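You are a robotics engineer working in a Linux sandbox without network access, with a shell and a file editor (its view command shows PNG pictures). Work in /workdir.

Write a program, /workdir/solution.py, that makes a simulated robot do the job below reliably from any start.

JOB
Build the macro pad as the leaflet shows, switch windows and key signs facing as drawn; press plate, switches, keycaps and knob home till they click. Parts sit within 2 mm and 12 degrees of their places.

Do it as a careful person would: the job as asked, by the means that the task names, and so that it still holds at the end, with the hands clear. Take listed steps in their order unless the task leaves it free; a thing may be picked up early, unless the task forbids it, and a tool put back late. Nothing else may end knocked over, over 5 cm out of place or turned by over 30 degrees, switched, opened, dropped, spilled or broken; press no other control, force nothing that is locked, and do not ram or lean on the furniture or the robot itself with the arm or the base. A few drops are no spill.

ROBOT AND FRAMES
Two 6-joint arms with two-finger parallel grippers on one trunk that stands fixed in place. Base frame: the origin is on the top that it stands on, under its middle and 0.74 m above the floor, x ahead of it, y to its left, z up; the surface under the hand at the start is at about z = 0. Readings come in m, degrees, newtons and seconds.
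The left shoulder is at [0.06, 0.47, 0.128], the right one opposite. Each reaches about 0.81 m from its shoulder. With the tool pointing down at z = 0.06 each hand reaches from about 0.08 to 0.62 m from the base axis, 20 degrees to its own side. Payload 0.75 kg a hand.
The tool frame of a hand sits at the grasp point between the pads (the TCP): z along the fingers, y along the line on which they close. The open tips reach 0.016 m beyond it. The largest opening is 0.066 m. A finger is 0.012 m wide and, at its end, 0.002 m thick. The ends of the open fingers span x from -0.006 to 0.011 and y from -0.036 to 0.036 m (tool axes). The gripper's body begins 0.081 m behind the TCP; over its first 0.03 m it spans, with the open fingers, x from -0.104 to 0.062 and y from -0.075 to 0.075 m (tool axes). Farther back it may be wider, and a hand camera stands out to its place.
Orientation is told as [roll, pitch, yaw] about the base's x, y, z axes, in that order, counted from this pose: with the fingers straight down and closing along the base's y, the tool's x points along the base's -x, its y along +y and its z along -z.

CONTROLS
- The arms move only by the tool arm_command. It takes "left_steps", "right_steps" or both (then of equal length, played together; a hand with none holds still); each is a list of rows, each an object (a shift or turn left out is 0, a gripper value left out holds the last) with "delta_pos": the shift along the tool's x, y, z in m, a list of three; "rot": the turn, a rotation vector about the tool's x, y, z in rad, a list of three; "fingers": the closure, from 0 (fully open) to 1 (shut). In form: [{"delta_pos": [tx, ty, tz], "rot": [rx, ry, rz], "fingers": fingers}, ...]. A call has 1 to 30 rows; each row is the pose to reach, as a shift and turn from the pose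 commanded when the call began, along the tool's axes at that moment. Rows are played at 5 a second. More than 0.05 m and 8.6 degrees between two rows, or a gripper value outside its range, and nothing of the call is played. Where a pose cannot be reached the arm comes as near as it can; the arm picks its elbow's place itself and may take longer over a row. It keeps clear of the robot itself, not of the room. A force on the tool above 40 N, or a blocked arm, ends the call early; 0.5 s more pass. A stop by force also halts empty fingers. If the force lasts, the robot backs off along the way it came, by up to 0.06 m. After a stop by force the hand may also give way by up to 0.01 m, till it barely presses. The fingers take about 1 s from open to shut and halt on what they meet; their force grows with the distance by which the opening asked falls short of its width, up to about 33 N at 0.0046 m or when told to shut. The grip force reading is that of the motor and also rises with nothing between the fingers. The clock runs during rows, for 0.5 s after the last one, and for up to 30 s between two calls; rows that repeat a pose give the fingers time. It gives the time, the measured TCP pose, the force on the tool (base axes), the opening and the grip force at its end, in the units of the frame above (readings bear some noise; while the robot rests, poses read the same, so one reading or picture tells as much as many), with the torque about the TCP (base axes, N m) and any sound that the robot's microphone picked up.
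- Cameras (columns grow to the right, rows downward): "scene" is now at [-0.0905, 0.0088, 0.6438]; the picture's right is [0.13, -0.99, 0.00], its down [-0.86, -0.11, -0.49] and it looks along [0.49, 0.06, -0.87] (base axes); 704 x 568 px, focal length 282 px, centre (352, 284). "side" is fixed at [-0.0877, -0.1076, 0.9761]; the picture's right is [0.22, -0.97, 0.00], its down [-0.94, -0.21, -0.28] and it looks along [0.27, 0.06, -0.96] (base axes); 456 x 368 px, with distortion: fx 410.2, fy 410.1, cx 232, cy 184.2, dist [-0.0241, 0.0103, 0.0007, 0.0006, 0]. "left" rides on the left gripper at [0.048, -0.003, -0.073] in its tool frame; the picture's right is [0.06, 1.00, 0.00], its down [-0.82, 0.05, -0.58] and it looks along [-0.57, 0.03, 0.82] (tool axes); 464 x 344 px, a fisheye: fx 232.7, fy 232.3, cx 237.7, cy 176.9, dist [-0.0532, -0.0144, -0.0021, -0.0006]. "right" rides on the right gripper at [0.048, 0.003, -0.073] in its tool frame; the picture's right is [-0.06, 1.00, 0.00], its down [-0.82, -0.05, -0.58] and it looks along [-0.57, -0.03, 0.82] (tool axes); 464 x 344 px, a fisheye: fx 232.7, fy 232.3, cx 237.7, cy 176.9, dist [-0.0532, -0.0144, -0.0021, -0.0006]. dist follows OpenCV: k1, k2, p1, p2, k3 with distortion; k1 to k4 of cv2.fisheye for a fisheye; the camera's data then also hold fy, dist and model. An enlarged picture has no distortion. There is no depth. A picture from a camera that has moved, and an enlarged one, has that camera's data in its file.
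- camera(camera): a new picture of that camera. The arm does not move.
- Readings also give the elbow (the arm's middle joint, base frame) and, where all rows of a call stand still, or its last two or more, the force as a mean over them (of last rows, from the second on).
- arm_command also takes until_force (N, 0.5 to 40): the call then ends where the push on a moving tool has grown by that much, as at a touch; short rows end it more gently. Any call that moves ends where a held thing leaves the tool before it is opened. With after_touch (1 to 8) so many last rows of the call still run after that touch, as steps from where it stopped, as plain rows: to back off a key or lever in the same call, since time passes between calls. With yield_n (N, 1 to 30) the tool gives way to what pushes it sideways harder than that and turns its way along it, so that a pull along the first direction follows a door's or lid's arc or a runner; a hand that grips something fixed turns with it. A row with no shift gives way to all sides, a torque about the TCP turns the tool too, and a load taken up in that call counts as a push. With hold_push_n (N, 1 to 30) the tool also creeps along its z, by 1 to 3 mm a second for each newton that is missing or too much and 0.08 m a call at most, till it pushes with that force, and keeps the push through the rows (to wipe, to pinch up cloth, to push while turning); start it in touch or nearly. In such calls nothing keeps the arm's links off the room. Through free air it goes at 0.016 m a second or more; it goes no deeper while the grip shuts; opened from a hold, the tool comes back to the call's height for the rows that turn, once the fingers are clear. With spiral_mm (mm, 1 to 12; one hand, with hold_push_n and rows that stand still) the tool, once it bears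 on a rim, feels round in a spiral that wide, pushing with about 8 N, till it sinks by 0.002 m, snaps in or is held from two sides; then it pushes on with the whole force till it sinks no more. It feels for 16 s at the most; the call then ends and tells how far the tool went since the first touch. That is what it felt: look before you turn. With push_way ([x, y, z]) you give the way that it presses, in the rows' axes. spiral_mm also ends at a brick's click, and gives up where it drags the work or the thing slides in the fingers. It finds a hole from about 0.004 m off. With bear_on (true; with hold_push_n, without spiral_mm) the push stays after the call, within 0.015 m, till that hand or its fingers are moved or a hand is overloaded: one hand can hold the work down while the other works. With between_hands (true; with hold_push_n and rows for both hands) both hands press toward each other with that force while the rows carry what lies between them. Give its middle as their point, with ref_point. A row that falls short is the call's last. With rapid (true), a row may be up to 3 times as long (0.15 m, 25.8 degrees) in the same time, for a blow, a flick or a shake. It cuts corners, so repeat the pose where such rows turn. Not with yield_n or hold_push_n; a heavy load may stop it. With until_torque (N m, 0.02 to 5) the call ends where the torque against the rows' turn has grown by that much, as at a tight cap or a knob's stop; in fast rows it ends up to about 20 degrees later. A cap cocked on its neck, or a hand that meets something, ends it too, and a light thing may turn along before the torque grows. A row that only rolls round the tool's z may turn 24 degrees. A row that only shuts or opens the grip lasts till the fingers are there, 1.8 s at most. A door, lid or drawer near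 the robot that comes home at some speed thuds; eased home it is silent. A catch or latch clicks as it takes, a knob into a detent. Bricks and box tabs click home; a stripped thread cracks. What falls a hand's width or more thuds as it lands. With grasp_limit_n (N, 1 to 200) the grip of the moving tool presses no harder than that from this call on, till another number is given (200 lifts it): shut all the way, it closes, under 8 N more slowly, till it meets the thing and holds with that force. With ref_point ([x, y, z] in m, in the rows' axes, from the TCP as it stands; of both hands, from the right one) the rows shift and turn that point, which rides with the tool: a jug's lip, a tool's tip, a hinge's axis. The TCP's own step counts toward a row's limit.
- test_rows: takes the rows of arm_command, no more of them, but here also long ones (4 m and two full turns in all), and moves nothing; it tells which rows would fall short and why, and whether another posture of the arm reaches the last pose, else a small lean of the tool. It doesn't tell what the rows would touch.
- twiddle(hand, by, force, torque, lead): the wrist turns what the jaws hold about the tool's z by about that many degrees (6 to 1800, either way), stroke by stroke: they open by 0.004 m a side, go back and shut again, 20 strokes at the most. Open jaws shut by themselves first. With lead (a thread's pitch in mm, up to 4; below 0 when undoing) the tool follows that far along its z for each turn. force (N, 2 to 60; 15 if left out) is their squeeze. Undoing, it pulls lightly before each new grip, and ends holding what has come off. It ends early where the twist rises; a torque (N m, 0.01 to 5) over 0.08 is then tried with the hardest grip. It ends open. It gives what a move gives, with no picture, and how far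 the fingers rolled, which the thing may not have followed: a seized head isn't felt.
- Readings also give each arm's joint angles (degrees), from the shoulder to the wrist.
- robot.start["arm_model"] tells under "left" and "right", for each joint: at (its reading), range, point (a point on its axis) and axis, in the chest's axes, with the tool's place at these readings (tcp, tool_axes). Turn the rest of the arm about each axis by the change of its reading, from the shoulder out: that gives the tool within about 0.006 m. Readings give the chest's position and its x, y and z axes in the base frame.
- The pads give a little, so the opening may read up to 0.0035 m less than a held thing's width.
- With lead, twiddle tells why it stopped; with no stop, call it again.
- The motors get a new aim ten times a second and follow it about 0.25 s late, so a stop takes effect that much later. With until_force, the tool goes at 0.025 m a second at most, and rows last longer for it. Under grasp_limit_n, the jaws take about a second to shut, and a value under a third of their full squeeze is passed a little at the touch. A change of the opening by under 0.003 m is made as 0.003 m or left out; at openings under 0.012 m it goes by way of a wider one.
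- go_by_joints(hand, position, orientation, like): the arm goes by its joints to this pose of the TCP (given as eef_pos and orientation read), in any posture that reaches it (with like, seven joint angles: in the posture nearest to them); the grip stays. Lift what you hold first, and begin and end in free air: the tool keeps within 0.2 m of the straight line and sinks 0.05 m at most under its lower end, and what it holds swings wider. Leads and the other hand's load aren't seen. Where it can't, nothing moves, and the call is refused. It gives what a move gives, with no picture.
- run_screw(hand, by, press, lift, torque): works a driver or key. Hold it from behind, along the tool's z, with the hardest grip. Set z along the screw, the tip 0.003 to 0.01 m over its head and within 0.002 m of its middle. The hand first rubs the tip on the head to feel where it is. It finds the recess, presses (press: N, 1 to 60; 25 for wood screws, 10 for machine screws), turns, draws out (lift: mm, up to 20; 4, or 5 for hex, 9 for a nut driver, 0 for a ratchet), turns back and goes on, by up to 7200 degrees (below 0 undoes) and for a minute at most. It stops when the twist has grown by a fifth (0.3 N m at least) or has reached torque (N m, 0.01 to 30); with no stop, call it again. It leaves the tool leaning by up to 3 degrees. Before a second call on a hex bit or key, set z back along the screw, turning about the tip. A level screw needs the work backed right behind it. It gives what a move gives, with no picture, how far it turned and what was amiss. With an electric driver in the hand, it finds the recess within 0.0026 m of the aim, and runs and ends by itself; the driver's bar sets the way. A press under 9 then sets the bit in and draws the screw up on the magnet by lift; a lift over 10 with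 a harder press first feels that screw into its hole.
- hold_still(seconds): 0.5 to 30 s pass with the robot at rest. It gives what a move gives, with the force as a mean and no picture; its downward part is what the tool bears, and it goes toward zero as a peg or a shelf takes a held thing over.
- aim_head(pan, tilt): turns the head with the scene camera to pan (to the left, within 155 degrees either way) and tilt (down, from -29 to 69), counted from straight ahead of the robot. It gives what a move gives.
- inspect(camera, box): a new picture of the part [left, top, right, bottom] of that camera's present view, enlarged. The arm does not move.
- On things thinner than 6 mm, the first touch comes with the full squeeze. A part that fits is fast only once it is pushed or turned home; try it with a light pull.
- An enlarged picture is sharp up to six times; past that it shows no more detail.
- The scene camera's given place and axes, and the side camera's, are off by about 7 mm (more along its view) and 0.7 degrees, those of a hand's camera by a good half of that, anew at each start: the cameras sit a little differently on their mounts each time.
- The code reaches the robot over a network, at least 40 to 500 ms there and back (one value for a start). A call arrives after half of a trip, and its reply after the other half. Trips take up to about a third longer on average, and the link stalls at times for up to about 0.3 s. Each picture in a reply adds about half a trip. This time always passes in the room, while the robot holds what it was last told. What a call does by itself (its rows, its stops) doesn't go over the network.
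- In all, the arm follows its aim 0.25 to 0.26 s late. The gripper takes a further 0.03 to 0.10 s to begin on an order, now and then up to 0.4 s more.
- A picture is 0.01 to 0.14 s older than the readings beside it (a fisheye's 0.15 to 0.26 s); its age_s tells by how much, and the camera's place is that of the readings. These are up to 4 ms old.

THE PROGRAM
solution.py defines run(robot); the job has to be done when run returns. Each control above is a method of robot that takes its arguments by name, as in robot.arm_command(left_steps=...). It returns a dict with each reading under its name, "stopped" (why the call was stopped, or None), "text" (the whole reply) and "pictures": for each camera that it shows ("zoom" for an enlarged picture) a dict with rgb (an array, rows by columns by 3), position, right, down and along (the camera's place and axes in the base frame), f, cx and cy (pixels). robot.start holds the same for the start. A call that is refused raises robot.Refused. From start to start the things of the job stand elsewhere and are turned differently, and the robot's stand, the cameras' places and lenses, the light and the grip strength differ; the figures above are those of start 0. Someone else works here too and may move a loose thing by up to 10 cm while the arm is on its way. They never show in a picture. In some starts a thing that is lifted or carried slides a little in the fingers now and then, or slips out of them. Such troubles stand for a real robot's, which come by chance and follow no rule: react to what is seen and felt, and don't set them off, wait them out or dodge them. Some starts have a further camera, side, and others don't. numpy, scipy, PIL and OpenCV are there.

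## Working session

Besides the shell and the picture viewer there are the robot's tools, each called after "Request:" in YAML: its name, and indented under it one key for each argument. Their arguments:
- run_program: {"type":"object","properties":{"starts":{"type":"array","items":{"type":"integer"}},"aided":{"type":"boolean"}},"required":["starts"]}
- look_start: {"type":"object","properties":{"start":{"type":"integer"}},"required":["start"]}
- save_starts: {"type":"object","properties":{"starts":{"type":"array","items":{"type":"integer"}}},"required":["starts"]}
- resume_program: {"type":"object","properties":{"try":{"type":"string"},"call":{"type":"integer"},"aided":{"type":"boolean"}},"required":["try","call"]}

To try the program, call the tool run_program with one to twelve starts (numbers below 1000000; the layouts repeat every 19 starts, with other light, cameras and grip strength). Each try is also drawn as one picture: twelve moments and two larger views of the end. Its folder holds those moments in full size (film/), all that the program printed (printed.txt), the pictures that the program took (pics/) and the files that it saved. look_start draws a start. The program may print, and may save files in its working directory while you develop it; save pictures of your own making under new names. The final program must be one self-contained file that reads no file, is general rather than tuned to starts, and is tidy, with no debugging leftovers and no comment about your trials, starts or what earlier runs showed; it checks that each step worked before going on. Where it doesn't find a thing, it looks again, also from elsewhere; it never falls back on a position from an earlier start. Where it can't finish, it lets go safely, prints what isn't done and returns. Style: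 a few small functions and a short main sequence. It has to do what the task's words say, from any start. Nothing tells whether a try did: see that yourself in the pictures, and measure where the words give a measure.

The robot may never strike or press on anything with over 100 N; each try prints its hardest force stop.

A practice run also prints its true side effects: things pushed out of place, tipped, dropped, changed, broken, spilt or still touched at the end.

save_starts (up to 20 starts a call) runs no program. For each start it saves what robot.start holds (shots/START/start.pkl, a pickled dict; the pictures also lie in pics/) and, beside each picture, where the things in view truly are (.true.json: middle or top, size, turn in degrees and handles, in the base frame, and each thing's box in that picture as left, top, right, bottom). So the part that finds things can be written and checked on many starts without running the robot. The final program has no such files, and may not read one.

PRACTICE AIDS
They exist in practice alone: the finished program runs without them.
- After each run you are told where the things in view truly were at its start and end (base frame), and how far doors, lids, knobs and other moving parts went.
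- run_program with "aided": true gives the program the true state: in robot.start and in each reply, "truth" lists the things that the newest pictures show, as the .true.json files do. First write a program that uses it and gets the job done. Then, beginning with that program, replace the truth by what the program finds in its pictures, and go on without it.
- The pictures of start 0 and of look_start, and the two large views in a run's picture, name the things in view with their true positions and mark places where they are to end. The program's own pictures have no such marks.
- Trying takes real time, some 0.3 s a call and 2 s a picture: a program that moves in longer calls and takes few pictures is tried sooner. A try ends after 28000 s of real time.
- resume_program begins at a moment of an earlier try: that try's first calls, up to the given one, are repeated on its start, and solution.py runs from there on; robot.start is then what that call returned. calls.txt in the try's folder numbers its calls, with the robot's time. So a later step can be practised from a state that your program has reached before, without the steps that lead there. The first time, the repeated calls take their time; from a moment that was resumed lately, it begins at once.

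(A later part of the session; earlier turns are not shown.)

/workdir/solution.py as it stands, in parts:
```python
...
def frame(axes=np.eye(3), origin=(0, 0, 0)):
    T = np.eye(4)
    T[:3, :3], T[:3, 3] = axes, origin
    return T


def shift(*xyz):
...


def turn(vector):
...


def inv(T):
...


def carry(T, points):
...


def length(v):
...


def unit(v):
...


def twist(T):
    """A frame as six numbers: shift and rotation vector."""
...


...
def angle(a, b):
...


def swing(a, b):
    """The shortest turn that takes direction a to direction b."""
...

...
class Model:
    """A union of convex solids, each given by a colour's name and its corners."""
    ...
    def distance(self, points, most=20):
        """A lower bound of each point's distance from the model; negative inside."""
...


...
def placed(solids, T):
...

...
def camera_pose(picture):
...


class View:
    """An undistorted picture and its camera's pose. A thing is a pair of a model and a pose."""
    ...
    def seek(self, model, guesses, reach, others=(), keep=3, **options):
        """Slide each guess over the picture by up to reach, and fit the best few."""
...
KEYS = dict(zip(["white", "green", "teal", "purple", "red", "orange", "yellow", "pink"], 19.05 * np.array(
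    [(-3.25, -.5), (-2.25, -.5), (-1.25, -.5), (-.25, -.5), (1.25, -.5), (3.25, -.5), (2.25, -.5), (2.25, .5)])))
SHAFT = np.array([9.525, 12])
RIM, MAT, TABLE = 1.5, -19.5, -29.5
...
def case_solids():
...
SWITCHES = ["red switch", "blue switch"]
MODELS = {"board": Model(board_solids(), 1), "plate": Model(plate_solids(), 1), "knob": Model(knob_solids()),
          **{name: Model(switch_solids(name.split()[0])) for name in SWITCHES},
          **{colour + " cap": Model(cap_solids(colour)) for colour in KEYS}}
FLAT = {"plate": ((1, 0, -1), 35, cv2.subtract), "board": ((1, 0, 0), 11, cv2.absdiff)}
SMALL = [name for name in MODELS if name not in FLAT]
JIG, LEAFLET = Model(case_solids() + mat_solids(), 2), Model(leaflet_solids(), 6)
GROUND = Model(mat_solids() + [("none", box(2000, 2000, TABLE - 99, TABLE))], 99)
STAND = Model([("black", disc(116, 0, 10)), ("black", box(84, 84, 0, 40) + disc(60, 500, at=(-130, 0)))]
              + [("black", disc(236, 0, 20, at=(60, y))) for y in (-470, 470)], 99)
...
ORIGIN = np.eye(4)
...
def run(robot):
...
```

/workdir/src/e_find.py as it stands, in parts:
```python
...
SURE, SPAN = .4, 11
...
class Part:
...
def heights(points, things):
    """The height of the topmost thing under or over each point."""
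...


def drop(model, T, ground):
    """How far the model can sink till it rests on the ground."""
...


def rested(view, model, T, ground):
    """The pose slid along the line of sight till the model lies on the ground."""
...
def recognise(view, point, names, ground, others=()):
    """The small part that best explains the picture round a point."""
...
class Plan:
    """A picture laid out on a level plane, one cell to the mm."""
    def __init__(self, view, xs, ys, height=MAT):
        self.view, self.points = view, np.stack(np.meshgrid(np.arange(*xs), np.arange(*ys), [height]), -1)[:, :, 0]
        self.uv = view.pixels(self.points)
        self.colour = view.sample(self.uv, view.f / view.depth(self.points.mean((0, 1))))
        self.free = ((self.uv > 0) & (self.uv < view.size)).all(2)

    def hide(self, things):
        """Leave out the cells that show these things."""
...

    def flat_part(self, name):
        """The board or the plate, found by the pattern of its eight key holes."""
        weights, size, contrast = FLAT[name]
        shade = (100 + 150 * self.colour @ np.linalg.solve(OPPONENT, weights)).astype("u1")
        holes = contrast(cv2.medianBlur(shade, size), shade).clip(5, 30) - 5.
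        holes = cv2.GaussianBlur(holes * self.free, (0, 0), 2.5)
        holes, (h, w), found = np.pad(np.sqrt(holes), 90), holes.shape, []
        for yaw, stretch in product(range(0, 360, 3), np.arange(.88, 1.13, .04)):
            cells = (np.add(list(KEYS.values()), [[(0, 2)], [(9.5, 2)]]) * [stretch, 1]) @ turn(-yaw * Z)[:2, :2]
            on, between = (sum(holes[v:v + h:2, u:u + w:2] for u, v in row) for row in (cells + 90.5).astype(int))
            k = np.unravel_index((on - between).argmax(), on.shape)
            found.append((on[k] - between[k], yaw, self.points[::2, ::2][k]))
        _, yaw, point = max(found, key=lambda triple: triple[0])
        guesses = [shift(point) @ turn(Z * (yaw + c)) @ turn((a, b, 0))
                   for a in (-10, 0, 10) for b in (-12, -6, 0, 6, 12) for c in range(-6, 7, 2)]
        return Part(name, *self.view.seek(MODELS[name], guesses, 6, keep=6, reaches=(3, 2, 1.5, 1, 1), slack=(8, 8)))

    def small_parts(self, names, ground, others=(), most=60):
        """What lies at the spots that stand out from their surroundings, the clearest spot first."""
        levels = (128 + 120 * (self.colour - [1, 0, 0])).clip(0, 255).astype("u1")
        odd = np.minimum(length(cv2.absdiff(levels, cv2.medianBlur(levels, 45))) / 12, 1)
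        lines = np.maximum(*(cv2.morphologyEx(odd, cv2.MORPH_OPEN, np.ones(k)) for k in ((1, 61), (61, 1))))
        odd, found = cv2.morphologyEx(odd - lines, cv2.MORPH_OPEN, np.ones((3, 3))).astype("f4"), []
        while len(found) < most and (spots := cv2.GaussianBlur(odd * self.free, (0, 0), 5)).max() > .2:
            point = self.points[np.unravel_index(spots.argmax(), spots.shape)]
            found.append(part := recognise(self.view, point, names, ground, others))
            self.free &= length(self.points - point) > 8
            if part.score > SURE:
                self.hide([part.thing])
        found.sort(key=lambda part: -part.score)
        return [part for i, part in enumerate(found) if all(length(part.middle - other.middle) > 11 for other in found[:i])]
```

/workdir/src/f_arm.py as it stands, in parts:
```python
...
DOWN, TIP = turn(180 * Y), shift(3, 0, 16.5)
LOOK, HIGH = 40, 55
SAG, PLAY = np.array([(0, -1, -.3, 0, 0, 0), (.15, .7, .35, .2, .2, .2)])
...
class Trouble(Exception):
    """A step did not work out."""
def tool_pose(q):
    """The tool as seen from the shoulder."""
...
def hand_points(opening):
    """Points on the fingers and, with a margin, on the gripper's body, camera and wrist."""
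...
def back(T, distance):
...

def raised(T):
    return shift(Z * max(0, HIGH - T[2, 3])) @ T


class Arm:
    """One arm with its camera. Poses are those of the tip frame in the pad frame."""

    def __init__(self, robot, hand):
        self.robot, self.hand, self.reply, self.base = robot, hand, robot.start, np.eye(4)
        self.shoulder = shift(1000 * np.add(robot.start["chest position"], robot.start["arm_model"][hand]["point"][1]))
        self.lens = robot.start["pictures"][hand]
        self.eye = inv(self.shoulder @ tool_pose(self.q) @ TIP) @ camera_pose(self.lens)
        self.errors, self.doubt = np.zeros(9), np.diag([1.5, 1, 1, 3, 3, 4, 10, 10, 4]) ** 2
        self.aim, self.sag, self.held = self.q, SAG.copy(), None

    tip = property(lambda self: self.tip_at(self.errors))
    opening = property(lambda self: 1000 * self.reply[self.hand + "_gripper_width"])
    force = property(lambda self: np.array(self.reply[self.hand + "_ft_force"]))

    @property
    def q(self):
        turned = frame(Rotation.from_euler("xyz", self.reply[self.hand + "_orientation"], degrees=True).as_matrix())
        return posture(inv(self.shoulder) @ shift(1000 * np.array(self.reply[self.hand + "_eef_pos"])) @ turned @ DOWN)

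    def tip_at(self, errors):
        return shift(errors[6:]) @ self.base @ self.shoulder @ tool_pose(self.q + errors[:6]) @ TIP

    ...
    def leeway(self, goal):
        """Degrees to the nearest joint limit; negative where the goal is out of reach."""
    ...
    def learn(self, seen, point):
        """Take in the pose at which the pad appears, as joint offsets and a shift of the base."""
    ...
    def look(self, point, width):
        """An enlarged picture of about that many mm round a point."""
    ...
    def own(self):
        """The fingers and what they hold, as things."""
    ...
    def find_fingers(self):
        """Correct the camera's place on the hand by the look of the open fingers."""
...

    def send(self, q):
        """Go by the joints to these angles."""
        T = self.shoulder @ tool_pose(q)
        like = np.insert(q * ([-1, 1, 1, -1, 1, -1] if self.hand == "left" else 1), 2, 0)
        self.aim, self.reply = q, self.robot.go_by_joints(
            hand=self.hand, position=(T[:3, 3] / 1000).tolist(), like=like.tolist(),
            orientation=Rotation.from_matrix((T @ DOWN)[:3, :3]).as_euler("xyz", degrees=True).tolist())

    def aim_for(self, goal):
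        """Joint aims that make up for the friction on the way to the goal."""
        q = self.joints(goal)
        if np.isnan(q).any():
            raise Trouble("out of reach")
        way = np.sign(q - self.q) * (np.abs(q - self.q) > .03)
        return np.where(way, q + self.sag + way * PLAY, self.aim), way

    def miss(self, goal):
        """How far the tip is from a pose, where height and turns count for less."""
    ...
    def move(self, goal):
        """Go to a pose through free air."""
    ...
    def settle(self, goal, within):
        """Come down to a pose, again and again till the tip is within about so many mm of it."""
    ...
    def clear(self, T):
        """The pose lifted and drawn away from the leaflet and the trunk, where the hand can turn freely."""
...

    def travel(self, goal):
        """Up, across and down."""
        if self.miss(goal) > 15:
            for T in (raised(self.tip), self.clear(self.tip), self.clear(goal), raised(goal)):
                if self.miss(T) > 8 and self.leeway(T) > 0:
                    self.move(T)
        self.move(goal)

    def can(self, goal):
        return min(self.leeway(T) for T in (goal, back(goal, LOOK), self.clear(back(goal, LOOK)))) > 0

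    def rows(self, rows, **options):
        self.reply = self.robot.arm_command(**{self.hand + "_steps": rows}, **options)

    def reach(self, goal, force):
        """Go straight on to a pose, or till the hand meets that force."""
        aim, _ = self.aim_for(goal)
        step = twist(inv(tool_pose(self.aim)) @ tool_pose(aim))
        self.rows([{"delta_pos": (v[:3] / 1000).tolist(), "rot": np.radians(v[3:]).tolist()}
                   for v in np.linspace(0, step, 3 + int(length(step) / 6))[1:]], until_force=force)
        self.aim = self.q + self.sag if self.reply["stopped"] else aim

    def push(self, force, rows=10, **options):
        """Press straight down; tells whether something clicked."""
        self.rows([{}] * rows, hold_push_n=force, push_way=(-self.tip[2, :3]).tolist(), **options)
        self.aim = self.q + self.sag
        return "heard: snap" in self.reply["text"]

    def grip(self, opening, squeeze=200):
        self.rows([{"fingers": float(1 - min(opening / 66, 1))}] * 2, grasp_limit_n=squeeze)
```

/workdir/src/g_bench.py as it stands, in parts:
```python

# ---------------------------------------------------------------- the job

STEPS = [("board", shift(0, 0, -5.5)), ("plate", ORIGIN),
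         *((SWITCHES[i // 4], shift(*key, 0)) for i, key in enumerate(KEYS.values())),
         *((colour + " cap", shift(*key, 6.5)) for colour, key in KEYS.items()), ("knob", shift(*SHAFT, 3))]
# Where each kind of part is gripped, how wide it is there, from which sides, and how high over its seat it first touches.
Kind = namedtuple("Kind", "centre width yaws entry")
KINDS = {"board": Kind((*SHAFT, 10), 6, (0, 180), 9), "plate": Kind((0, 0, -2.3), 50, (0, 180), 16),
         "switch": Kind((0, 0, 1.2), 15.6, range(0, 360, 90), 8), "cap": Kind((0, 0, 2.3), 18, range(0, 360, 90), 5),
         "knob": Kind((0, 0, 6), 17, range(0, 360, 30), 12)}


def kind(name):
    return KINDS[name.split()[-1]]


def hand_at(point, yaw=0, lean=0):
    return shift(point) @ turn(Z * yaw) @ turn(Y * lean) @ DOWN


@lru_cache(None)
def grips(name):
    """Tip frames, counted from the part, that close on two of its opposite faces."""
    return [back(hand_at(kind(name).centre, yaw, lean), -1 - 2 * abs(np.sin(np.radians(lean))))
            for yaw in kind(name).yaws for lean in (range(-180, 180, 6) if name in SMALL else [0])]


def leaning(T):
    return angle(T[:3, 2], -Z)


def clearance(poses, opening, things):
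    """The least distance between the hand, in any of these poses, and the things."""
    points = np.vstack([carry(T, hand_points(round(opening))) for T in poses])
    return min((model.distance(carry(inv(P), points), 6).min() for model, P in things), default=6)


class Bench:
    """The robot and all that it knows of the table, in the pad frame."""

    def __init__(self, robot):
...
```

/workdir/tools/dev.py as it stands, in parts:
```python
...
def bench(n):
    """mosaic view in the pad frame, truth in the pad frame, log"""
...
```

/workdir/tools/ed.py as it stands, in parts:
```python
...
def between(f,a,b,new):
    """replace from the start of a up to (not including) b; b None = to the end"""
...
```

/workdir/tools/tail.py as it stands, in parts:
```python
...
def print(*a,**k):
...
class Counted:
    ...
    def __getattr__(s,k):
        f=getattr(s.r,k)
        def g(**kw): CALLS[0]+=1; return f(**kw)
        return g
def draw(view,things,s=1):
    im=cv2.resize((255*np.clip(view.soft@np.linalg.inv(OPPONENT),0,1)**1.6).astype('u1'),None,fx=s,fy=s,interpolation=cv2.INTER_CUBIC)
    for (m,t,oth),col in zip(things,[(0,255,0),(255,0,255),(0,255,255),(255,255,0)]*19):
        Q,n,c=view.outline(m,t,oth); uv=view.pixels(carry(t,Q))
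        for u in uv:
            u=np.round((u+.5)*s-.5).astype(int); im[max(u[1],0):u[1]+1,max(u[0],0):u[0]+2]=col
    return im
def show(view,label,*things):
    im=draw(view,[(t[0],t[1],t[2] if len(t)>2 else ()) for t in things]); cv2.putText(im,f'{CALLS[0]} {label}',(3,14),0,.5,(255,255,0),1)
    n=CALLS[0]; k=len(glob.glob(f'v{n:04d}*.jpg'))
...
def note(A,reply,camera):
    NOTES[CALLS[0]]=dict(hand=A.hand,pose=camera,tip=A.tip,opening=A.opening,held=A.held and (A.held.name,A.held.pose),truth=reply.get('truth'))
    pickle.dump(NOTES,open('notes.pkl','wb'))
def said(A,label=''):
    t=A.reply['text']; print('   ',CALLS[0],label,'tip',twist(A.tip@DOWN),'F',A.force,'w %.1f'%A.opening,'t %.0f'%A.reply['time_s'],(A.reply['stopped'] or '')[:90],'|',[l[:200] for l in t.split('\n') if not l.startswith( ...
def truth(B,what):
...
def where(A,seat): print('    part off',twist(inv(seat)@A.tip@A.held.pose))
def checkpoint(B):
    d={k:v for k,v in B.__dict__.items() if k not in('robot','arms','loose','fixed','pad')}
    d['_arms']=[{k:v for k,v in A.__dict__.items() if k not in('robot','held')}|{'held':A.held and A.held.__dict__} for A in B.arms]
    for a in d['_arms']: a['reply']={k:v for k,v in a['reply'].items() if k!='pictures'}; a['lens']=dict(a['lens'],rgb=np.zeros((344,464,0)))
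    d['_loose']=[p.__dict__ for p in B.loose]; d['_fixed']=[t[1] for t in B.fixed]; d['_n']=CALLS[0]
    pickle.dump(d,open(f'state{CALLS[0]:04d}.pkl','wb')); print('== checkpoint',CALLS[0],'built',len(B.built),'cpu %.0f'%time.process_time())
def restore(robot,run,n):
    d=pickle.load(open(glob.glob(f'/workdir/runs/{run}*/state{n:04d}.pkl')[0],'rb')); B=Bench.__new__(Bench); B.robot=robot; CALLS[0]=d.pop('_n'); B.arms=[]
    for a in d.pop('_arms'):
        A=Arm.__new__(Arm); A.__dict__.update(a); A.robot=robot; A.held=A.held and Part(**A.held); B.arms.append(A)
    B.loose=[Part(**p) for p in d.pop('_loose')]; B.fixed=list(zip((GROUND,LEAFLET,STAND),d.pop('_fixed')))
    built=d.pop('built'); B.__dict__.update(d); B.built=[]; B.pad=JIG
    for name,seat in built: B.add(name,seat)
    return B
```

```bash
cd /workdir; python3 - <<'E'
import sys; sys.path.insert(0,'tools'); from ed import *
sub('f_arm.py','LOOK, HIGH = 40, 55','LOOK, HIGH, LEAN = 30, 55, 42')
between('f_arm.py','def raised(T):','class Arm','''def raised(T):
    """The pose lifted till the hand could swing down over all things."""
    return shift(Z * max(0, HIGH + 216 - back(T, 216)[2, 3])) @ T


def hand_at(point, yaw=0, lean=0):
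    return shift(point) @ turn(Z * yaw) @ turn(Y * lean) @ DOWN


def leaning(T):
    return angle(T[:3, 2], -Z)


def righted(T, lean=0):
    """The pose turned about the tip till the hand leans by no more than that."""
    return shift(T[:3, 3]) @ turn(unit(np.cross(T[:3, 2], -Z)) * max(0, leaning(T) - lean)) @ frame(T[:3, :3])


def clearance(poses, opening, things, most=6):
    """The least distance between the hand, in any of these poses, and the things."""
    points = np.vstack([carry(T, hand_points(round(opening))) for T in poses])
    return min((model.distance(carry(inv(P), points), most).min() for model, P in things), default=most)


''')
sub('f_arm.py','''self.aim, self.sag, self.held = self.q, SAG.copy(), None''','''self.aim, self.sag, self.held, self.clicked = self.q, SAG.copy(), None, False''')
sub('f_arm.py','''    force = property(lambda self: np.array(self.reply[self.hand + "_ft_force"]))
''','''    force = property(lambda self: np.array(self.reply[self.hand + "_ft_force"]))  #D
''')
between('f_arm.py','    def send(self','    def aim_for','''    def order(self, control, **arguments):
        self.reply = control(**arguments)
        self.clicked |= "heard: snap" in self.reply["text"]

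    def send(self, q):
        """Go by the joints to these angles."""
        T = self.shoulder @ tool_pose(q)
        like = np.insert(q * ([-1, 1, 1, -1, 1, -1] if self.hand == "left" else 1), 2, 0)
        self.order(self.robot.go_by_joints, hand=self.hand, position=(T[:3, 3] / 1000).tolist(), like=like.tolist(),
                   orientation=Rotation.from_matrix((T @ DOWN)[:3, :3]).as_euler("xyz", degrees=True).tolist())
        self.aim = q

''')
between('f_arm.py','    def travel(self',None,'''    def travel(self, goal):
        """Up, across and down."""
        if self.miss(goal) > 15:
            start, end = self.clear(self.tip), self.clear(goal)
            way = (start - end)[:3, 3]
            for T in (raised(self.tip), start, shift(way / 2 * (length(way) > 250)) @ end, end, raised(goal)):
                if self.miss(T) > 8 and self.leeway(T) > 0:
                    self.move(T)
        self.move(goal)

    def can(self, goal, spare=3):
        return all(self.leeway(T) > spare for T in (goal, back(goal, LOOK), self.clear(back(goal, LOOK))))

    def rows(self, rows, **options):
        self.order(self.robot.arm_command, **{self.hand + "_steps": rows}, **options)

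    def reach(self, goal, force):
        """Go straight on to a pose, or till the hand meets that force; tells whether it met something."""
        aim, _ = self.aim_for(goal)
        step = twist(inv(tool_pose(self.aim)) @ tool_pose(aim))
        self.rows([{"delta_pos": (v[:3] / 1000).tolist(), "rot": np.radians(v[3:]).tolist()}
                   for v in np.linspace(0, step, 3 + int(length(step) / 6))[1:]], until_force=force)
        self.aim = self.q + self.sag if self.reply["stopped"] else aim
        return bool(self.reply["stopped"])

    def push(self, force, **options):
        """Press straight down."""
        self.rows([{}] * 10, hold_push_n=force, push_way=(-self.tip[2, :3]).tolist(), **options)
        self.aim = self.q + self.sag

    def grip(self, opening):
        self.rows([{"fingers": float(1 - min(opening / 66, 1))}] * 2)
''')
sub('e_find.py','''    def flat_part(self, name):''','''    def flat_part(self, name, others=()):''')
sub('e_find.py','''guesses, 6, keep=6,''','''guesses, 6, others, 6,''')
sub('e_find.py','''        self.free = ((self.uv > 0) & (self.uv < view.size)).all(2)''','''        self.free = ((self.uv > 30) & (self.uv < view.size - 30)).all(2)''')
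sub('e_find.py','''    def small_parts(self, names, ground, others=(), most=60):''','''    def small_parts(self, names, ground, others=(), most=50, first=()):''')
between('e_find.py','''        while len(found) < most''','''            found.append(part''','''        while len(found) < most:
            spots = cv2.GaussianBlur(odd * self.free, (0, 0), 5)
            if spots.max() < .2 and len(found) >= len(first):
                break
            point = first[len(found)] if len(found) < len(first) else self.points.reshape(-1, 3)[spots.argmax()]
''')
open('src/g_bench.py','w').write('''
# ---------------------------------------------------------------- what is on the table

STEPS = [("board", shift(0, 0, -5.5)), ("plate", ORIGIN),
         *((SWITCHES[i // 4], shift(*key, 0)) for i, key in enumerate(KEYS.values())),
         *((colour + " cap", shift(*key, 6.5)) for colour, key in KEYS.items()), ("knob", shift(*SHAFT, 3))]
# For each kind of part: where it is gripped, its width there and the sides it is gripped from; how high over
# its seat it first touches and how high it sits before the click; where the fingertips press it.
Kind = namedtuple("Kind", "centre width yaws entry loose top")
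KINDS = {"board": Kind((*SHAFT, 10), 6, range(0, 360, 45), 9, 0, None),
         "plate": Kind((0, 0, -2.3), 50, (0, 180), 16, 1.1, (-8, 10, 0)),
         "switch": Kind((0, 0, 1.2), 15.6, range(0, 360, 90), 8, .8, (0, 0, 10.3)),
         "cap": Kind((0, 0, 2.8), 18, range(0, 360, 90), 5, 1, (0, 0, 10.8)),
         "knob": Kind((0, 0, 7), 18, range(0, 360, 30), 12, 1, (0, 0, 15.1))}


def kind(name):
    return KINDS[name.split()[-1]]


@lru_cache(None)
def grips(name):
    """Tip frames, counted from the part, that close on two of its opposite faces."""
    return [back(hand_at(kind(name).centre, yaw, lean), -1 - 2 * abs(np.sin(np.radians(lean))))
            for yaw in kind(name).yaws for lean in (range(-180, 180, 6) if name in SMALL else [0])]


class Bench:
    """The robot and all that it knows of the table, in the pad frame."""

    def __init__(self, robot):
        self.robot, self.arms = robot, [Arm(robot, "left"), Arm(robot, "right")]
        self.built, self.loose, self.fixed, self.pad = [], [], [], Model(case_solids(), 1.2)
        self.dice = np.random.default_rng(0)

    wanted = property(lambda self: list(dict(STEPS[len(self.built):])))
    ground = property(lambda self: [(GROUND, ORIGIN), (self.pad, ORIGIN)])
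    standing = property(lambda self: self.fixed + [(self.pad, ORIGIN)])

    def add(self, name, seat):
        self.built.append(Part(name, seat, 1))
        self.pad = Model(self.pad.solids + placed(MODELS[name].solids, seat), 1.2)

    def park(self, but=None):
        for arm in self.arms:
            goal = arm.base @ arm.shoulder @ hand_at((200, 0, 100))
            if arm is not but and arm.miss(goal) > 30:
                arm.move(raised(arm.tip))
                if self.fixed and arm.leeway(arm.clear(arm.tip)) > 0:
                    arm.move(arm.clear(arm.tip))
                arm.move(goal)

    def overview(self):
        """One sharp picture of the table, put together from enlarged ones."""
        self.park()
        tiles = [self.robot.inspect(camera="scene", box=[u, v, u + 141, v + 114])["pictures"]["zoom"]
                 for v in (196, 306) for u in (148, 282, 416)]
        centres = np.array([(tile["cx"], tile["cy"]) for tile in tiles])
        offsets = centres.max(0) - centres
        rgb = np.zeros((*(offsets.max(0)[::-1] + tiles[0]["rgb"].shape[:2]).astype(int), 3), "u1")
        for tile, offset in zip(tiles, offsets):
            cv2.warpAffine(tile["rgb"], np.c_[np.eye(2), offset], rgb.shape[1::-1], rgb, borderMode=cv2.BORDER_TRANSPARENT)
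        return dict(tiles[0], rgb=rgb)

    def find_case(self):
        """Fix the pad frame by the case on its mat, and find the leaflet."""
        self.robot.aim_head(pan=0, tilt=60)
        picture = self.overview()
        view = View(picture, camera_pose(picture))
        jig, score = view.seek(JIG, [shift(240, 50, -TABLE) @ turn(-90 * Z)], 150, reaches=(12, 6, 3, 2, 1.5))
        print('jig', twist(jig), score)  #D
        self.head = inv(jig) @ view.pose
        base = inv(shift(*jig[:2, 3], -TABLE) @ swing(jig[:3, 2], Z) @ frame(jig[:3, :3]))
        for arm in self.arms:
            arm.base = base
        whole = View(self.robot.camera(camera="scene")["pictures"]["scene"], self.head)
        guesses = [shift(x, 205, TABLE + 3) @ turn(Z * a) for x in (-60, 40, 140) for a in range(-12, 13, 4)]
        leaflet, _ = whole.seek(LEAFLET, guesses, 70, reaches=(20, 10, 6, 5), slack=(50, 50, 1, 1, 1, 10))
        self.fixed = [(GROUND, ORIGIN), (LEAFLET, leaflet), (STAND, base)]
        self.survey(picture)

    def calibrate(self, arm):
        """Look at the empty case from several sides, to learn the arm's errors."""
        self.park(but=arm)
        arm.find_fingers()
        for yaw, lean in ((0, 25), (55, 25), (-55, 25), (0, 0), (90, 0), (180, 0)):
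            T = turn(Z * 180 * (arm.hand == "left")) @ hand_at((25, 0, 80), yaw, lean)
            if arm.leeway(T) > 0:
                arm.move(T)
                guesses = [arm.tip @ inv(arm.tip_at(e)) for e in self.dice.multivariate_normal(arm.errors, arm.doubt, 30)]
                view, spread = arm.look(0 * Z, 200), np.mean([length(T[:3, 3]) for T in guesses])
                guesses = [shift(view.pose[:3, 2] * (T[:3, 3] @ view.pose[:3, 2])) @ frame(T[:3, :3]) for T in guesses]
                seen, score = view.seek(JIG, guesses, 8 + 1.3 * spread, arm.own(), 6, reaches=(5, 4, 3, 2, 1, .6))
                show(view, 'jig %.2f' % score, (JIG, seen, arm.own()))  #D
                print('    jig', twist(seen), '%.2f' % score)  #D
                if score > .55:
                    arm.learn(seen, 0 * Z)

    def locate(self, arm, point):
        """Look at the pad, and learn from it where the hand is."""
        others = arm.own() + self.fixed[:1]
        for reach in (4, 10):
            view = arm.look(point, 130 if len(self.built) > 1 else 170)
            seen, score = view.seek(self.pad, [ORIGIN], reach, others, reaches=(1.5, 1, .6, .4), slack=(1, 1, .5, .05, .05, .5))
            show(view, 'pad %.2f' % score, (self.pad, seen, others))  #D
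            print('    pad', twist(seen), '%.2f' % score)  #D
            if score > .4:
                return arm.learn(seen, point)
        raise Trouble("the pad is not seen")

    def survey(self, picture=None):
        """Find all loose parts anew with the head's camera."""
        view = View(picture or self.overview(), self.head)
        plan, self.loose = Plan(view, (-350, 450), (-310, 220), MAT + 5), []
        plan.hide(self.fixed)
        for name in (name for name in self.wanted if name in FLAT):
            self.loose.append(plan.flat_part(name))
            plan.hide([self.loose[-1].thing])
        plan.hide([(self.pad, ORIGIN)])
        for part in plan.small_parts([name for name in self.wanted if name in SMALL], self.ground):
            self.loose.append(Part(part.name, rested(view, *part.thing, self.ground), part.score))
        print('survey', *('%s %.2f %s;' % (p.name, p.score, p.middle[:2].round()) for p in self.loose if p.score > .3))  #D

    def look_over(self, point, height, width):
        """Hold a hand over a point, turned as it may, and look down; gives the arm and its view, if there is room."""
        for lean, arm, yaw in product((0, 20, -20, 35), self.arms, self.dice.permutation(range(0, 360, 45))):
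            T = back(hand_at(point, yaw, lean), height)
            if arm.can(T) and clearance([T, raised(T)], 66, self.standing, 15) > 12:
                self.park(but=arm)
                if arm.opening < 60:
                    arm.grip(66)
                arm.travel(T)
                return arm, arm.look(point, width)

    def scan(self, name, point):
        """Find anew, with a hand's camera, what lies round a point; gives the parts of that name."""
        sight = self.look_over(point, *((80, 240) if name in FLAT else (45, 120)))
        if not sight:
            return []
        arm, view = sight
        plan = Plan(view, *np.add.outer(point[:2], (-100, 100) if name in FLAT else (-60, 60)), point[2])
        plan.hide(arm.own())
        if name in FLAT:
            found = [plan.flat_part(name, arm.own())]
            self.loose = [part for part in self.loose if part.name != name]
        else:
            plan.hide(self.fixed)
            found = plan.small_parts(self.wanted, self.ground, arm.own(), 10, [point])
            found = [Part(part.name, rested(view, *part.thing, self.ground), part.score) for part in found
                     if part.score > .33 and length(part.middle - point) < 50
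                     and all(length(part.middle - other.middle) > 7 for other in self.built[2:])]
            self.loose = [part for part in self.loose if length(part.middle - point) > 30
                          and all(length(part.middle - other.middle) > 14 for other in found)]
        show(view, ' '.join('%s %.2f' % (p.name[:5], p.score) for p in found), *((*p.thing, arm.own()) for p in found))  #D
        print('   ', CALLS[0], arm.hand, 'scan', point.round(), *('%s %.2f %s t%.0f;' % (p.name, p.score, p.middle.round(), angle(p.pose[:3, 2], Z)) for p in found))  #D
        self.loose += found
        return [part for part in found if part.name == name and part.score > SURE]

    def look_again(self, arm, part):
        """The part as the hand's camera sees it from close by."""
        view = arm.look(part.middle, 140 if part.name in FLAT else 55)
        if part.name in FLAT:
            seen = Part(part.name, *view.seek(part.model, [part.pose], 8, arm.own(), slack=(8, 4)))
        else:
            seen = recognise(view, part.middle, [part.name], self.ground, arm.own())
        show(view, 'again %.2f' % seen.score, (*seen.thing, arm.own()))  #D
        print('   ', CALLS[0], 'again', twist(inv(part.pose) @ seen.pose), '%.2f' % seen.score)  #D
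        return seen

    def fits(self, arm, name, grip, seat):
        """Whether a part that is held like this can go straight to its seat."""
        T = seat @ grip
        return leaning(grip) < 20 and arm.can(T) and clearance([T], kind(name).width + 3, self.standing) > 0

    def choose_grip(self, part, seat):
        """The cheapest cost, arm and grip for a part; one that needs no second grip is far cheaper."""
        opening, options = kind(part.name).width + 8, [(np.inf, None, None)]
        near = [other.thing for other in self.loose if 11 < length(other.middle - part.middle) < 110]
        for grip in grips(part.name):
            T = part.pose @ grip
            arms = [arm for arm in self.arms if leaning(T) < LEAN + 2 and arm.can(T)]
            path = [back(T, d) for d in (0, 12, LOOK)]
            if arms and (room := clearance(path, opening, self.standing)) > .3:
                cost = leaning(grip) + .3 * leaning(T) + 25 * max(0, 1 - room, 2 - clearance(path, opening, near))
                options += [(cost + 100 * (not self.fits(arm, part.name, grip, seat)) + 2 * max(0, 10 - arm.leeway(T))
                             + min(.2 * arm.miss(path[-1]), 10), arm, grip) for arm in arms]
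        return min(options, key=lambda option: option[0])

    def leads(self, name, seat, troubled):
        """Where to look for a part: where one was seen, on the pad, where a new survey shows one, and all over."""
        def named():
            parts = [part for part in self.loose if part.name == name and (part.score > SURE or name in FLAT)]
            parts.sort(key=lambda part: min(self.choose_grip(part, seat)[0], 300) - 100 * part.score)
            return [part.middle for part in parts]
        if not troubled:
            yield from named()
        if troubled and name in SMALL:
            yield from sorted((np.array([x, 0, 5]) for x in (-55, 0, 55)), key=lambda point: length(point - seat[:3, 3]))
        self.survey()
        yield from named()
        yield from sorted((part.middle for part in self.loose if part.score < .5 or part.name == "knob"), key=length)
        grid = [np.array([x, y, MAT + 5]) for x in range(-280, 421, 70) for y in range(-245, 176, 70)]
        yield from sorted(grid, key=length)

    def free_spots(self, part):
        """Points where the ground is level and empty round a part of that size, the nearest to the case first."""
        cells = np.stack(np.meshgrid(np.arange(-280, 350, 5), np.arange(-220, 170, 5), [0.]), -1)[:, :, 0]
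        things = self.standing + [other.thing for other in self.loose]
        level = cells[..., 2] = heights(cells.reshape(-1, 3), things).reshape(cells.shape[:2])
        size = int(length(part.model.corners - part.model.middle).max() + 16) // 5 * 2 + 1
        ring = cv2.getStructuringElement(cv2.MORPH_ELLIPSE, (size, size))
        free = (cv2.morphologyEx(level, cv2.MORPH_GRADIENT, ring) < .5) & (level < MAT + 1)
        return sorted(cells[::4, ::4][free[::4, ::4]], key=length)
''')
open('src/h_job.py','w').write('''
# ---------------------------------------------------------------- the job


def find(bench, name, seat, troubled):
    """The handiest part of that name that a hand's camera sees."""
    for point in bench.leads(name, seat, troubled):
        costs = {part: bench.choose_grip(part, seat)[0] for part in bench.scan(name, point)}
        if min(costs.values(), default=np.inf) < np.inf:
            return min(costs, key=costs.get)
    raise Trouble("it is nowhere within reach")


def check_grip(arm):
    """Make sure that the hand still holds its part, and see how the part sits in it."""
    name, model = arm.held.name, arm.held.model
    if not -4.5 < arm.opening - kind(name).width < 1.5:
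        said(arm, 'bad opening')  #D
        raise Trouble("the fingers do not hold it")
    view, held = arm.look(carry(arm.tip, arm.held.middle), 130 if name in FLAT else 40), Model(placed(model.solids, arm.held.pose), 1 if name in FLAT else .5)
    T, score = view.seek(held, [arm.tip], 5, arm.own()[:1], slack=(3, .5, 3, 1, 1 if name == "knob" else 6, 3))
    show(view, 'held %.2f' % score, (held, T, arm.own()[:1]))  #D
    print('   ', CALLS[0], 'held', twist(inv(arm.tip) @ T), '%.2f' % score, 'w %.1f' % arm.opening)  #D
    if score < .35:
        raise Trouble("it is not seen in the fingers")
    arm.held.pose = inv(arm.tip) @ T @ arm.held.pose


def pick(bench, part, seat):
    """Take up a part; gives the arm that holds it."""
    for count in range(4):
        cost, arm, grip = bench.choose_grip(part, seat)
        if not arm or part.score < SURE - .05:
            raise Trouble("it is not where it was seen")
        print('   ', CALLS[0], 'grip', '%.0f' % cost, arm.hand, 'lean %.0f in part %.0f' % (leaning(part.pose @ grip), leaning(grip)))  #D
        if count and arm.miss(back(part.pose @ grip, LOOK)) < 10:
            break
        bench.park(but=arm)
        arm.grip(kind(part.name).width + 8)
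        arm.travel(back(part.pose @ grip, LOOK))
        exact = bench.look_again(arm, part)
        part.pose, part.score = exact.pose, exact.score
        if part.name in SMALL:
            part.pose = shift(-Z * np.clip(drop(*part.thing, bench.ground), -4, 4)) @ part.pose
    goal = exact.pose @ grip
    arm.settle(back(goal, 10), 1)
    if arm.reach(back(goal, 2.5), 8):
        said(arm, 'blocked')  #D
        raise Trouble("something is in the fingers' way")
    arm.move(goal)
    said(arm, 'down'); print('    miss', twist(inv(goal) @ arm.tip))  #D
    arm.grip(0)
    said(arm, 'grip')  #D
    bench.loose.remove(part)
    arm.held = Part(part.name, inv(arm.tip) @ exact.pose, 1)
    arm.held.pose[1, 3] -= carry(arm.held.pose, kind(part.name).centre)[1]
    arm.move(shift(25 * Z) @ arm.tip)
    check_grip(arm)
    return arm


def let_go(arm):
    """Open the fingers a little and draw them back."""
    arm.grip(max(kind(arm.held.name).width, arm.opening) + 4)
    arm.held = None
    arm.move(back(arm.tip, 20))


def set_down(bench, arm, seat):
    """Put the held part on a free spot, as upright as the hand can, where it is easy to take again."""
    held, options = arm.held, []
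    for spot, yaw in product(bench.free_spots(held), bench.dice.permutation(range(0, 360, 45))):
        T = righted(shift(spot) @ turn(Z * yaw) @ inv(held.pose), LEAN - 2)
        T = shift(Z * (spot[2] - carry(T @ held.pose, held.model.corners)[:, 2].min())) @ T
        if arm.can(T, 8) and clearance([shift(4 * Z) @ T], arm.opening + 6, bench.standing) > 2:
            part = Part(held.name, T @ held.pose, 1)
            options.append((bench.choose_grip(part, seat)[0], T, part))
            if len(options) == 10:
                break
    if not options:
        raise Trouble("there is no free spot for it")
    _, goal, part = min(options, key=lambda option: option[0])
    print('   ', CALLS[0], 'set down', twist(part.pose), 'tilt %.0f' % angle(part.pose[:3, 2], Z), np.array([o[0] for o in options]))  #D
    arm.travel(shift(25 * Z) @ goal)
    arm.settle(shift(7 * Z) @ goal, 2)
    arm.reach(shift(-6 * Z) @ goal, 3)
    said(arm, 'landed'); where(arm, part.pose)  #D
    let_go(arm)
    bench.loose.append(part)


def fetch(bench, name, seat, troubled):
    """Take up a part, and take it anew till it is held so that it can go to its seat; gives the arm."""
    for _ in range(6):
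        arm = pick(bench, find(bench, name, seat, troubled), seat)
        checkpoint(bench)  #D
        if bench.fits(arm, name, inv(arm.held.pose), seat):
            return arm
        set_down(bench, arm, seat)
        troubled = False
    raise Trouble("it cannot be gripped the right way")


def insert(bench, arm, seat):
    """Lower the held part into its seat."""
    def over(height):
        return shift(Z * height) @ seat @ inv(arm.held.pose)

    def height():
        return (arm.tip @ arm.held.pose - seat)[2, 3] - part.loose
    part = kind(arm.held.name)
    arm.travel(over(part.entry + 22))
    for _ in range(4):
        arm.move(over(part.entry + 8))
        check_grip(arm)
        bench.locate(arm, seat[:3, 3])
        arm.settle(over(part.entry + 2), .5)
        arm.reach(over(-3), 4)
        said(arm, 'reach'); where(arm, seat)  #D
        if height() > 1.5 and (height() < 8 or arm.held.name in SMALL):
            arm.push(8, spiral_mm=2)
            said(arm, 'spiral'); where(arm, seat)  #D
        if height() < 1.5:
            arm.push(12)
            said(arm, 'push'); where(arm, seat)  #D
            return let_go(arm)
    raise Trouble("it does not go in")


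def press_home(bench, arm, top):
    """Press on a point of the pad with shut fingers, harder and harder till it clicks."""
    goal = shift(top) @ frame(righted(arm.tip)[:3, :3])
    arm.move(back(goal, 20))
    arm.grip(0)
    bench.locate(arm, top)
    arm.settle(back(goal, 5), .7)
    arm.reach(back(goal, -4), 4)
    said(arm, 'touch')  #D
    for force in (12, 20, 30):
        if not arm.clicked:
            arm.push(force)
            said(arm, 'press %d' % force)  #D
    if not arm.clicked:
        arm.reach(back(arm.tip, -8), 12)
        said(arm, 'press hard')  #D
    arm.move(back(goal, 20))


def check_seat(bench, arm, name, seat):
    """Make sure by a look that the part sits in its place."""
    arm.move(shift(Z * 15) @ arm.tip)
    arm.grip(66)
    view, others = arm.look(seat[:3, 3], 170 if name in FLAT else 110), arm.own()
    pad, _ = view.seek(bench.pad, [ORIGIN], 4, others + [(MODELS[name], seat)], slack=(1, 1, .5, .05, .05, .5))
    T, score = view.seek(MODELS[name], [pad @ seat], 4, others + [(bench.pad, pad)], slack=(2, 3))
    off = twist(inv(pad @ seat) @ T)
    show(view, 'seat %.2f' % score, (MODELS[name], T, others + [(bench.pad, pad)]), (bench.pad, pad, others + [(MODELS[name], T)]))  #D
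    print('   ', CALLS[0], 'seated', off, '%.2f' % score, 'clicked', arm.clicked)  #D
    if not arm.clicked and (score < .4 or length(off / [2, 2, 2.5, 5, 5, 8]) > 1):
        raise Trouble("it is not in its seat")


def recover(bench, seat):
    """Lift the hands out of the work, and put down what they still hold."""
    for arm in bench.arms:
        if arm.held and arm.opening < 1.5:
            arm.held = None
        if arm.tip[2, 3] < HIGH - 15:
            arm.move(back(arm.tip, 15))
        if arm.held:
            set_down(bench, arm, seat)


def install(bench, name, seat):
    for attempt in range(6):
        print('=== step', len(bench.built), name, 'attempt', attempt, 'call', CALLS[0])  #D
        try:
            arm = fetch(bench, name, seat, attempt > 0)
            arm.clicked = False
            insert(bench, arm, seat)
            if kind(name).top and not arm.clicked:
                press_home(bench, arm, carry(seat, kind(name).top))
            check_seat(bench, arm, name, seat)
            return bench.add(name, seat)
        except (Trouble, bench.robot.Refused) as trouble:
            print(f"{name}: {trouble}")
            recover(bench, seat)
    raise Trouble(f"the {name} could not be fitted")
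''')
E
python3 - <<'E'
s=open('/workdir/tools/tail.py').read()
s=s.replace("        def g(**kw): CALLS[0]+=1; return f(**kw)\n","""        def g(**kw):
            CALLS[0]+=1
            try: r=f(**kw)
            except s.Refused as e: print('   REFUSED',CALLS[0],k,e,kw.get('position'),kw.get('orientation')); raise
            st=r.get('stopped') or ''
            if st and 'as much as was asked' not in st: print('   STOP',CALLS[0],k,st[:150])
            for l in r.get('text','').split('\\n'):
                if 'heard' in l: print('   HEARD',CALLS[0],l[:100])
            return r
""")
s=s.replace("not in('robot','arms','loose','fixed','pad')","not in('robot','arms','loose','fixed','pad','built')")
s=s.replace("d['_loose']=[p.__dict__ for p in B.loose];","d['built']=[(p.name,p.pose) for p in B.built]; d['_loose']=[p.__dict__ for p in B.loose];")
s=s.replace("B.built=[]; B.pad=JIG","B.built=[]; B.pad=Model(case_solids(),1.2)")
s=s.replace("truth=reply.get('truth'))","truth=reply.get('truth'))")
s=s.replace("and 'joints allow' not in l]","and 'joints allow' not in l and 'heard' not in l]")
s+='''
def main(robot,run=None,n=None,last=19):
    if run: B=restore(Counted(robot),run,n)
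    else:
        B=Bench(Counted(robot)); B.find_case()
        for A in B.arms[::-1]: B.calibrate(A)
    try:
        for name,seat in STEPS[len(B.built):last]:
            checkpoint(B); install(B,name,seat)
        checkpoint(B); B.park(); print('Done',len(B.built),'calls',CALLS[0],'cpu %.0f'%time.process_time())
    except Trouble as e: print('Not done',len(B.built),e)
'''
open('/workdir/tools/tail.py','w').write(s)
E
cat > tools/mk.sh <<'E'
#!/bin/bash
# mk.sh ["args of main"] : development build
cd /workdir; cat src/*.py tools/tail.py > solution.py; echo "def run(robot): main(robot${1:+,$1})" >> solution.py; python3 -m pyflakes solution.py 2>/dev/null | grep -v "redefin\|unused"; python3 -c "import solution"
E
chmod +x tools/mk.sh; tools/mk.sh last=3
```

```text
(no output)
```

Request:
run_program:
  starts: [1]

```text
start 1: the program ran to its end; ended at 326 s after 205 calls; force stops 0; side effects: none; picture: runs/025_start1/film.png
truly, at the start (base frame, m): green circuit board middle [0.178, 0.251, 0.02], turned -161.0 degrees; brass switch plate middle [0.35, 0.245, 0.018], turned -90.0 degrees; red pad switch middle [0.361, 0.052, 0.019], turned -53.0 degrees; red pad switch middle [0.434, 0.133, 0.009], turned -47.0 degrees; red pad switch middle [0.41, -0.068, 0.019], turned -98.0 degrees; red pad switch middle [0.405, -0.308, 0.008], turned 7.0 degrees; blue pad switch middle [0.41, -0.105, 0.019], turned 162.0 degrees; blue pad switch middle [0.334, -0.063, 0.019], turned 62.0 degrees; blue pad switch middle [0.378, -0.043, 0.019], turned 152.0 degrees; blue pad switch middle [0.321, -0.172, 0.017], turned -10.0 degrees; white pad keycap middle [0.222, 0.097, 0.016], turned -90.0 degrees; green pad keycap middle [0.17,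 -0.143, 0.006], turned -78.0 degrees; teal pad keycap middle [0.162, -0.286, 0.006], turned -145.0 degrees; purple pad keycap middle [0.122, -0.094, 0.006], turned -178.0 degrees; red pad keycap middle [0.301, -0.298, 0.006], turned -131.0 degrees; yellow pad keycap middle [0.21, -0.19, 0.016], turned -159.0 degrees
truly, at the end (base frame, m): green circuit board middle [0.29, 0.049, 0.033], turned -90.0 degrees; brass switch plate middle [0.29, 0.049, 0.028], turned -90.0 degrees; red pad switch middle [0.28, 0.111, 0.03], turned -91.0 degrees; red pad switch middle [0.434, 0.133, 0.009], turned -47.0 degrees; red pad switch middle [0.41, -0.068, 0.019], turned -98.0 degrees; red pad switch middle [0.405, -0.308, 0.008], turned 7.0 degrees; blue pad switch middle [0.41, -0.105, 0.019], turned 162.0 degrees; blue pad switch middle [0.334, -0.063, 0.019], turned 62.0 degrees; blue pad switch middle [0.378, -0.043, 0.019], turned 152.0 degrees; blue pad switch middle [0.321, -0.172, 0.017], turned -10.0 degrees; white pad keycap middle [0.222, 0.097, 0.016], turned -90.0 degrees; green pad keycap middle [0.17, -0.143, 0.006], turned -78.0 degrees; teal pad keycap middle [0.162, -0.286, 0.006], turned -145.0 degrees; purple pad keycap middle [0.122, -0.094, 0.006], turned -178.0 degrees; red pad keycap middle [0.301, -0.298, 0.006], turned -131.0 degrees; yellow pad keycap middle [0.21, -0.19, 0.016], turned -159.0 degrees
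Done 3 calls 205 cpu 106
```

```bash
cd /workdir; grep -v "jig" runs/025_start1/log.txt | cut -c1-170 | sed 's/  */ /g'
```

```text
survey board 0.81 [-201. -111.]; plate 0.67 [-194. 59.]; orange cap 0.84 [112. -91.]; yellow cap 0.84 [240. -79.]; red cap 0.84 [348. 11.]; teal cap 0.80 [ 335. -128.]
== checkpoint 41 built 0 cpu 77
=== step 0 board attempt 0 call 41
 44 left scan [-201. -111. -11.] board 0.60 [-202. -113. -6.] t13;
 44 grip 10 left lean 13 in part 0
 48 again [-0.23 -0.22 -3.55 -5.44 -0.17 0.06] 0.75
 48 grip 4 left lean 11 in part 0
 settled 3 [-0.52 0.17 1.19 -0.09 -0.06 -0.29]
 56 down tip [-187.33 -116.77 -10.74 8.73 -9.42 108.5 ] F [-0.3 -0.8 2.4] w 13.7 t 112 | []
 miss [ 0.29 0.21 0.28 -0.24 -0.3 0.07]
 57 grip tip [-187. -116.8 -11.14 8.57 -9.44 108.5 ] F [ 0.1 -0.9 8.4] w 4.6 t 114 | []
 59 held [0.22 0.34 0.57 0.21 3.24 0.08] 0.70 w 4.6
== checkpoint 59 built 0 cpu 79
 64 held [-0.04 -0.21 -0.17 -0.08 0.26 0.14] 0.70 w 4.6
 pad [ 0.57 -0.24 0. -0. -0.01 0.09] 0.77
 settled 4 [ 0.06 -0.23 -0.35 -0.03 0.05 -0.08]
 74 reach tip [ 9.9 12.58 4.44 -5.39 0.33 -179.66] F [ 1.5 -1.9 0.8] w 4.6 t 131 stopped in row 6 (left hand): the force on the tool changed by as much a
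 part off [ 0.1 0.51 1.05 0.46 -0.26 0.1 ]
 75 push tip [ 10.17 12.85 4.37 -5.08 0.8 -179.79] F [-1.8 3.3 11.2] w 4.6 t 134 | []
 part off [ 0.38 0.85 0.89 0.76 -0.46 -0.03]
 80 seated [ 0.26 0.42 1.28 0.24 -0.72 -0.16] 0.84 clicked False
== checkpoint 80 built 1 cpu 80
=== step 1 plate attempt 0 call 80
 83 left scan [-194. 59. -9.] plate 0.66 [-197. 59. -11.] t9;
 83 grip 8 left lean 9 in part 0
 87 again [ 1.97 0.61 0.18 -8.56 0.71 0.33] 0.70
 87 grip 1 left lean 0 in part 0
 settled 1 [-0.46 0.01 0.96 0.17 0.06 -0.08]
 91 down tip [-194.62 58.72 -13.63 -0.21 0.18 0.04] F [-0.1 0.2 1.5] w 57.8 t 157 | []
 miss [-0.42 -0.46 0.36 0.28 -0.06 -0.04]
 92 grip tip [-194.4 58.85 -13.72 -0.11 0.18 0.04] F [ 0.5 -0.7 6.3] w 49.0 t 159 | []
 94 held [-0.13 0.05 -0.01 -0.01 -0.02 -0. ] 0.74 w 49.0
== checkpoint 94 built 1 cpu 85
 99 held [ 0.67 0.19 -0.08 0.59 -0.28 0.08] 0.62 w 49.0
 pad [-0.26 -0.35 -0.69 0. 0. -0.14] 0.57
 settled 7 [-0.36 0.26 -1.35 -0.24 -0.21 0.39]
 115 reach tip [ 0.74 -0.09 -1.1 0.12 0.3 0.37] F [ 0.3 -0.5 -1.1] w 49.0 t 181 stopped in row 5 (left hand): the force on the tool changed by as much as was aske
 part off [-0.44 0.16 2.74 -0.29 0.06 0.25]
 116 spiral tip [ 1.85 0.57 -1.93 0.42 -0.39 0.04] F [-0.3 0.2 9.1] w 49.0 t 198 | ['the left tool went since the first touch: [0.0001, -0.0001, -0.0004]']
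 part off [ 0.64 0.81 1.9 0.02 -0.63 -0.08]
 117 push tip [ 1.79 0.58 -2.03 0.52 -0.5 0.24] F [ 1.1 -2. 12.7] w 49.0 t 201 | []
 part off [ 0.56 0.81 1.8 0.12 -0.73 0.12]
 pad [ 0.61 -0.8 0.53 -0. 0. -0.42] 0.47
 settled 3 [-0.45 -0.07 -1.47 0.08 -0.05 -0.22]
 129 touch tip [-7.09 10.85 1.68 0.01 -0.15 0.42] F [ 0. -0.9 4.3] w 0.0 t 215 stopped in row 3 (left hand): the force on the tool changed by as much as was asked
 130 press 12 tip [-7.08 10.82 1.58 0.31 -0.45 0.4 ] F [-0.6 0.5 12.9] w 0.0 t 218 | []
 131 press 20 tip [-6.98 10.65 1.07 0.52 -0.75 0.49] F [-3.3 6.7 21.9] w 0.0 t 220 | []
 HEARD 132 heard: snap
 132 press 30 tip [-7.32 10.47 0.56 0.61 -0.95 0.48] F [-6.4 11.8 30.2] w 0.0 t 223 | []
 136 seated [-0.89 0.28 -1.14 0.22 -2.36 -0.26] 0.59 clicked True
== checkpoint 136 built 2 cpu 86
=== step 2 red switch attempt 0 call 136
 141 left scan [ -2. 72. -10.] red switch 0.77 [ -3. 73. -10.] t0; knob 0.53 [-43. 74. -12.] t0; knob 0.34 [ 12. 48. -10.] t90;
 141 grip 2 left lean 0 in part 0
 144 again [ 0.34 -0.94 2.7 -0.36 -0.38 -0.08] 0.77
 144 grip 0 left lean 0 in part 0
 settled 1 [-0.84 -0.43 -0.54 0.1 -0.04 -0.15]
 148 down tip [ -2.55 71.76 -8.79 -0.29 0.12 127.61] F [-4.1 5.2 0.4] w 23.6 t 249 | []
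 miss [ 0.38 0.53 0.27 -0.11 0.07 0.1 ]
 149 grip tip [ -2.43 72.2 -8.79 -0.23 -0.05 127.61] F [-3.8 4.7 0.9] w 14.4 t 251 | []
 151 held [-0.38 0.04 0.42 0.29 4.09 -0.06] 0.56 w 14.4
== checkpoint 151 built 2 cpu 94
 151 set down [ 0. 80. -11.43 -0. 0. -135. ] tilt 0 [2.86 1.8 2.86 2.86 1.8 1.8 2.86 8.97 8.69 8.97]
 settled 1 [-0.38 0.69 -0.16 0.02 -0.08 0.02]
 159 landed tip [ -1.43 79.77 -8.42 -1.87 -3.89 -45.28] F [-2.5 3.9 -1.4] w 14.1 t 264 stopped in row 4 (left hand): the force on the tool changed by as much as w
 part off [ 1.15 -0.34 2.67 0.08 -0.52 -0.17]
 168 left scan [ -0. 80. -10.] red switch 0.71 [ -0. 80. -10.] t2; knob 0.65 [-41. 74. -12.] t0;
 168 grip 2 left lean 2 in part 0
 171 again [ 0.63 -0.09 2.96 -1.91 0.2 0.65] 0.71
 171 grip 1 left lean 1 in part 0
 settled 1 [-0.49 0.71 0.17 -0.08 -0.19 -0.01]
 175 down tip [-1.2 78.87 -9.42 0.24 -0.12 44.76] F [-4.9 6. -0.4] w 23.2 t 290 | []
 miss [ 1.15 -0.64 1.16 0.14 0.21 0.12]
 176 grip tip [-1.36 80.16 -9.18 0.62 0.03 44.76] F [-4.2 4.6 0. ] w 14.4 t 292 | []
 178 held [-0.7 0.11 1.52 -0.21 5.09 -0.31] 0.58 w 14.4
== checkpoint 178 built 2 cpu 105
 184 held [ 0.08 -0.04 -0.11 0.01 -0.01 -0.11] 0.57 w 14.4
 pad [-1.01 1.69 1.8 0. 0. 0.27] 0.55
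 settled 5 [ 0.46 0.23 -0.9 -0.2 0.22 0.26]
 196 reach tip [-60.24 -9.75 0.72 7.07 -0.02 178.99] F [-0.5 0.3 0.5] w 14.4 t 312 stopped in row 4 (left hand): the force on the tool changed by as much as wa
 part off [ 0.59 -0.28 0.09 0.06 -0.34 -0.32]
 HEARD 197 heard: snap
 197 push tip [-60.2 -9.67 -0.65 7.07 -0.49 178.97] F [-1.7 3.8 11.5] w 14.4 t 314 | []
 part off [ 0.63 -0.19 -1.29 0.35 -0.34 -0.36]
 202 seated [-0.4 -0.11 -0.78 -0.73 0.02 -0.18] 0.75 clicked True
== checkpoint 202 built 3 cpu 106
Done 3 calls 205 cpu 106
```

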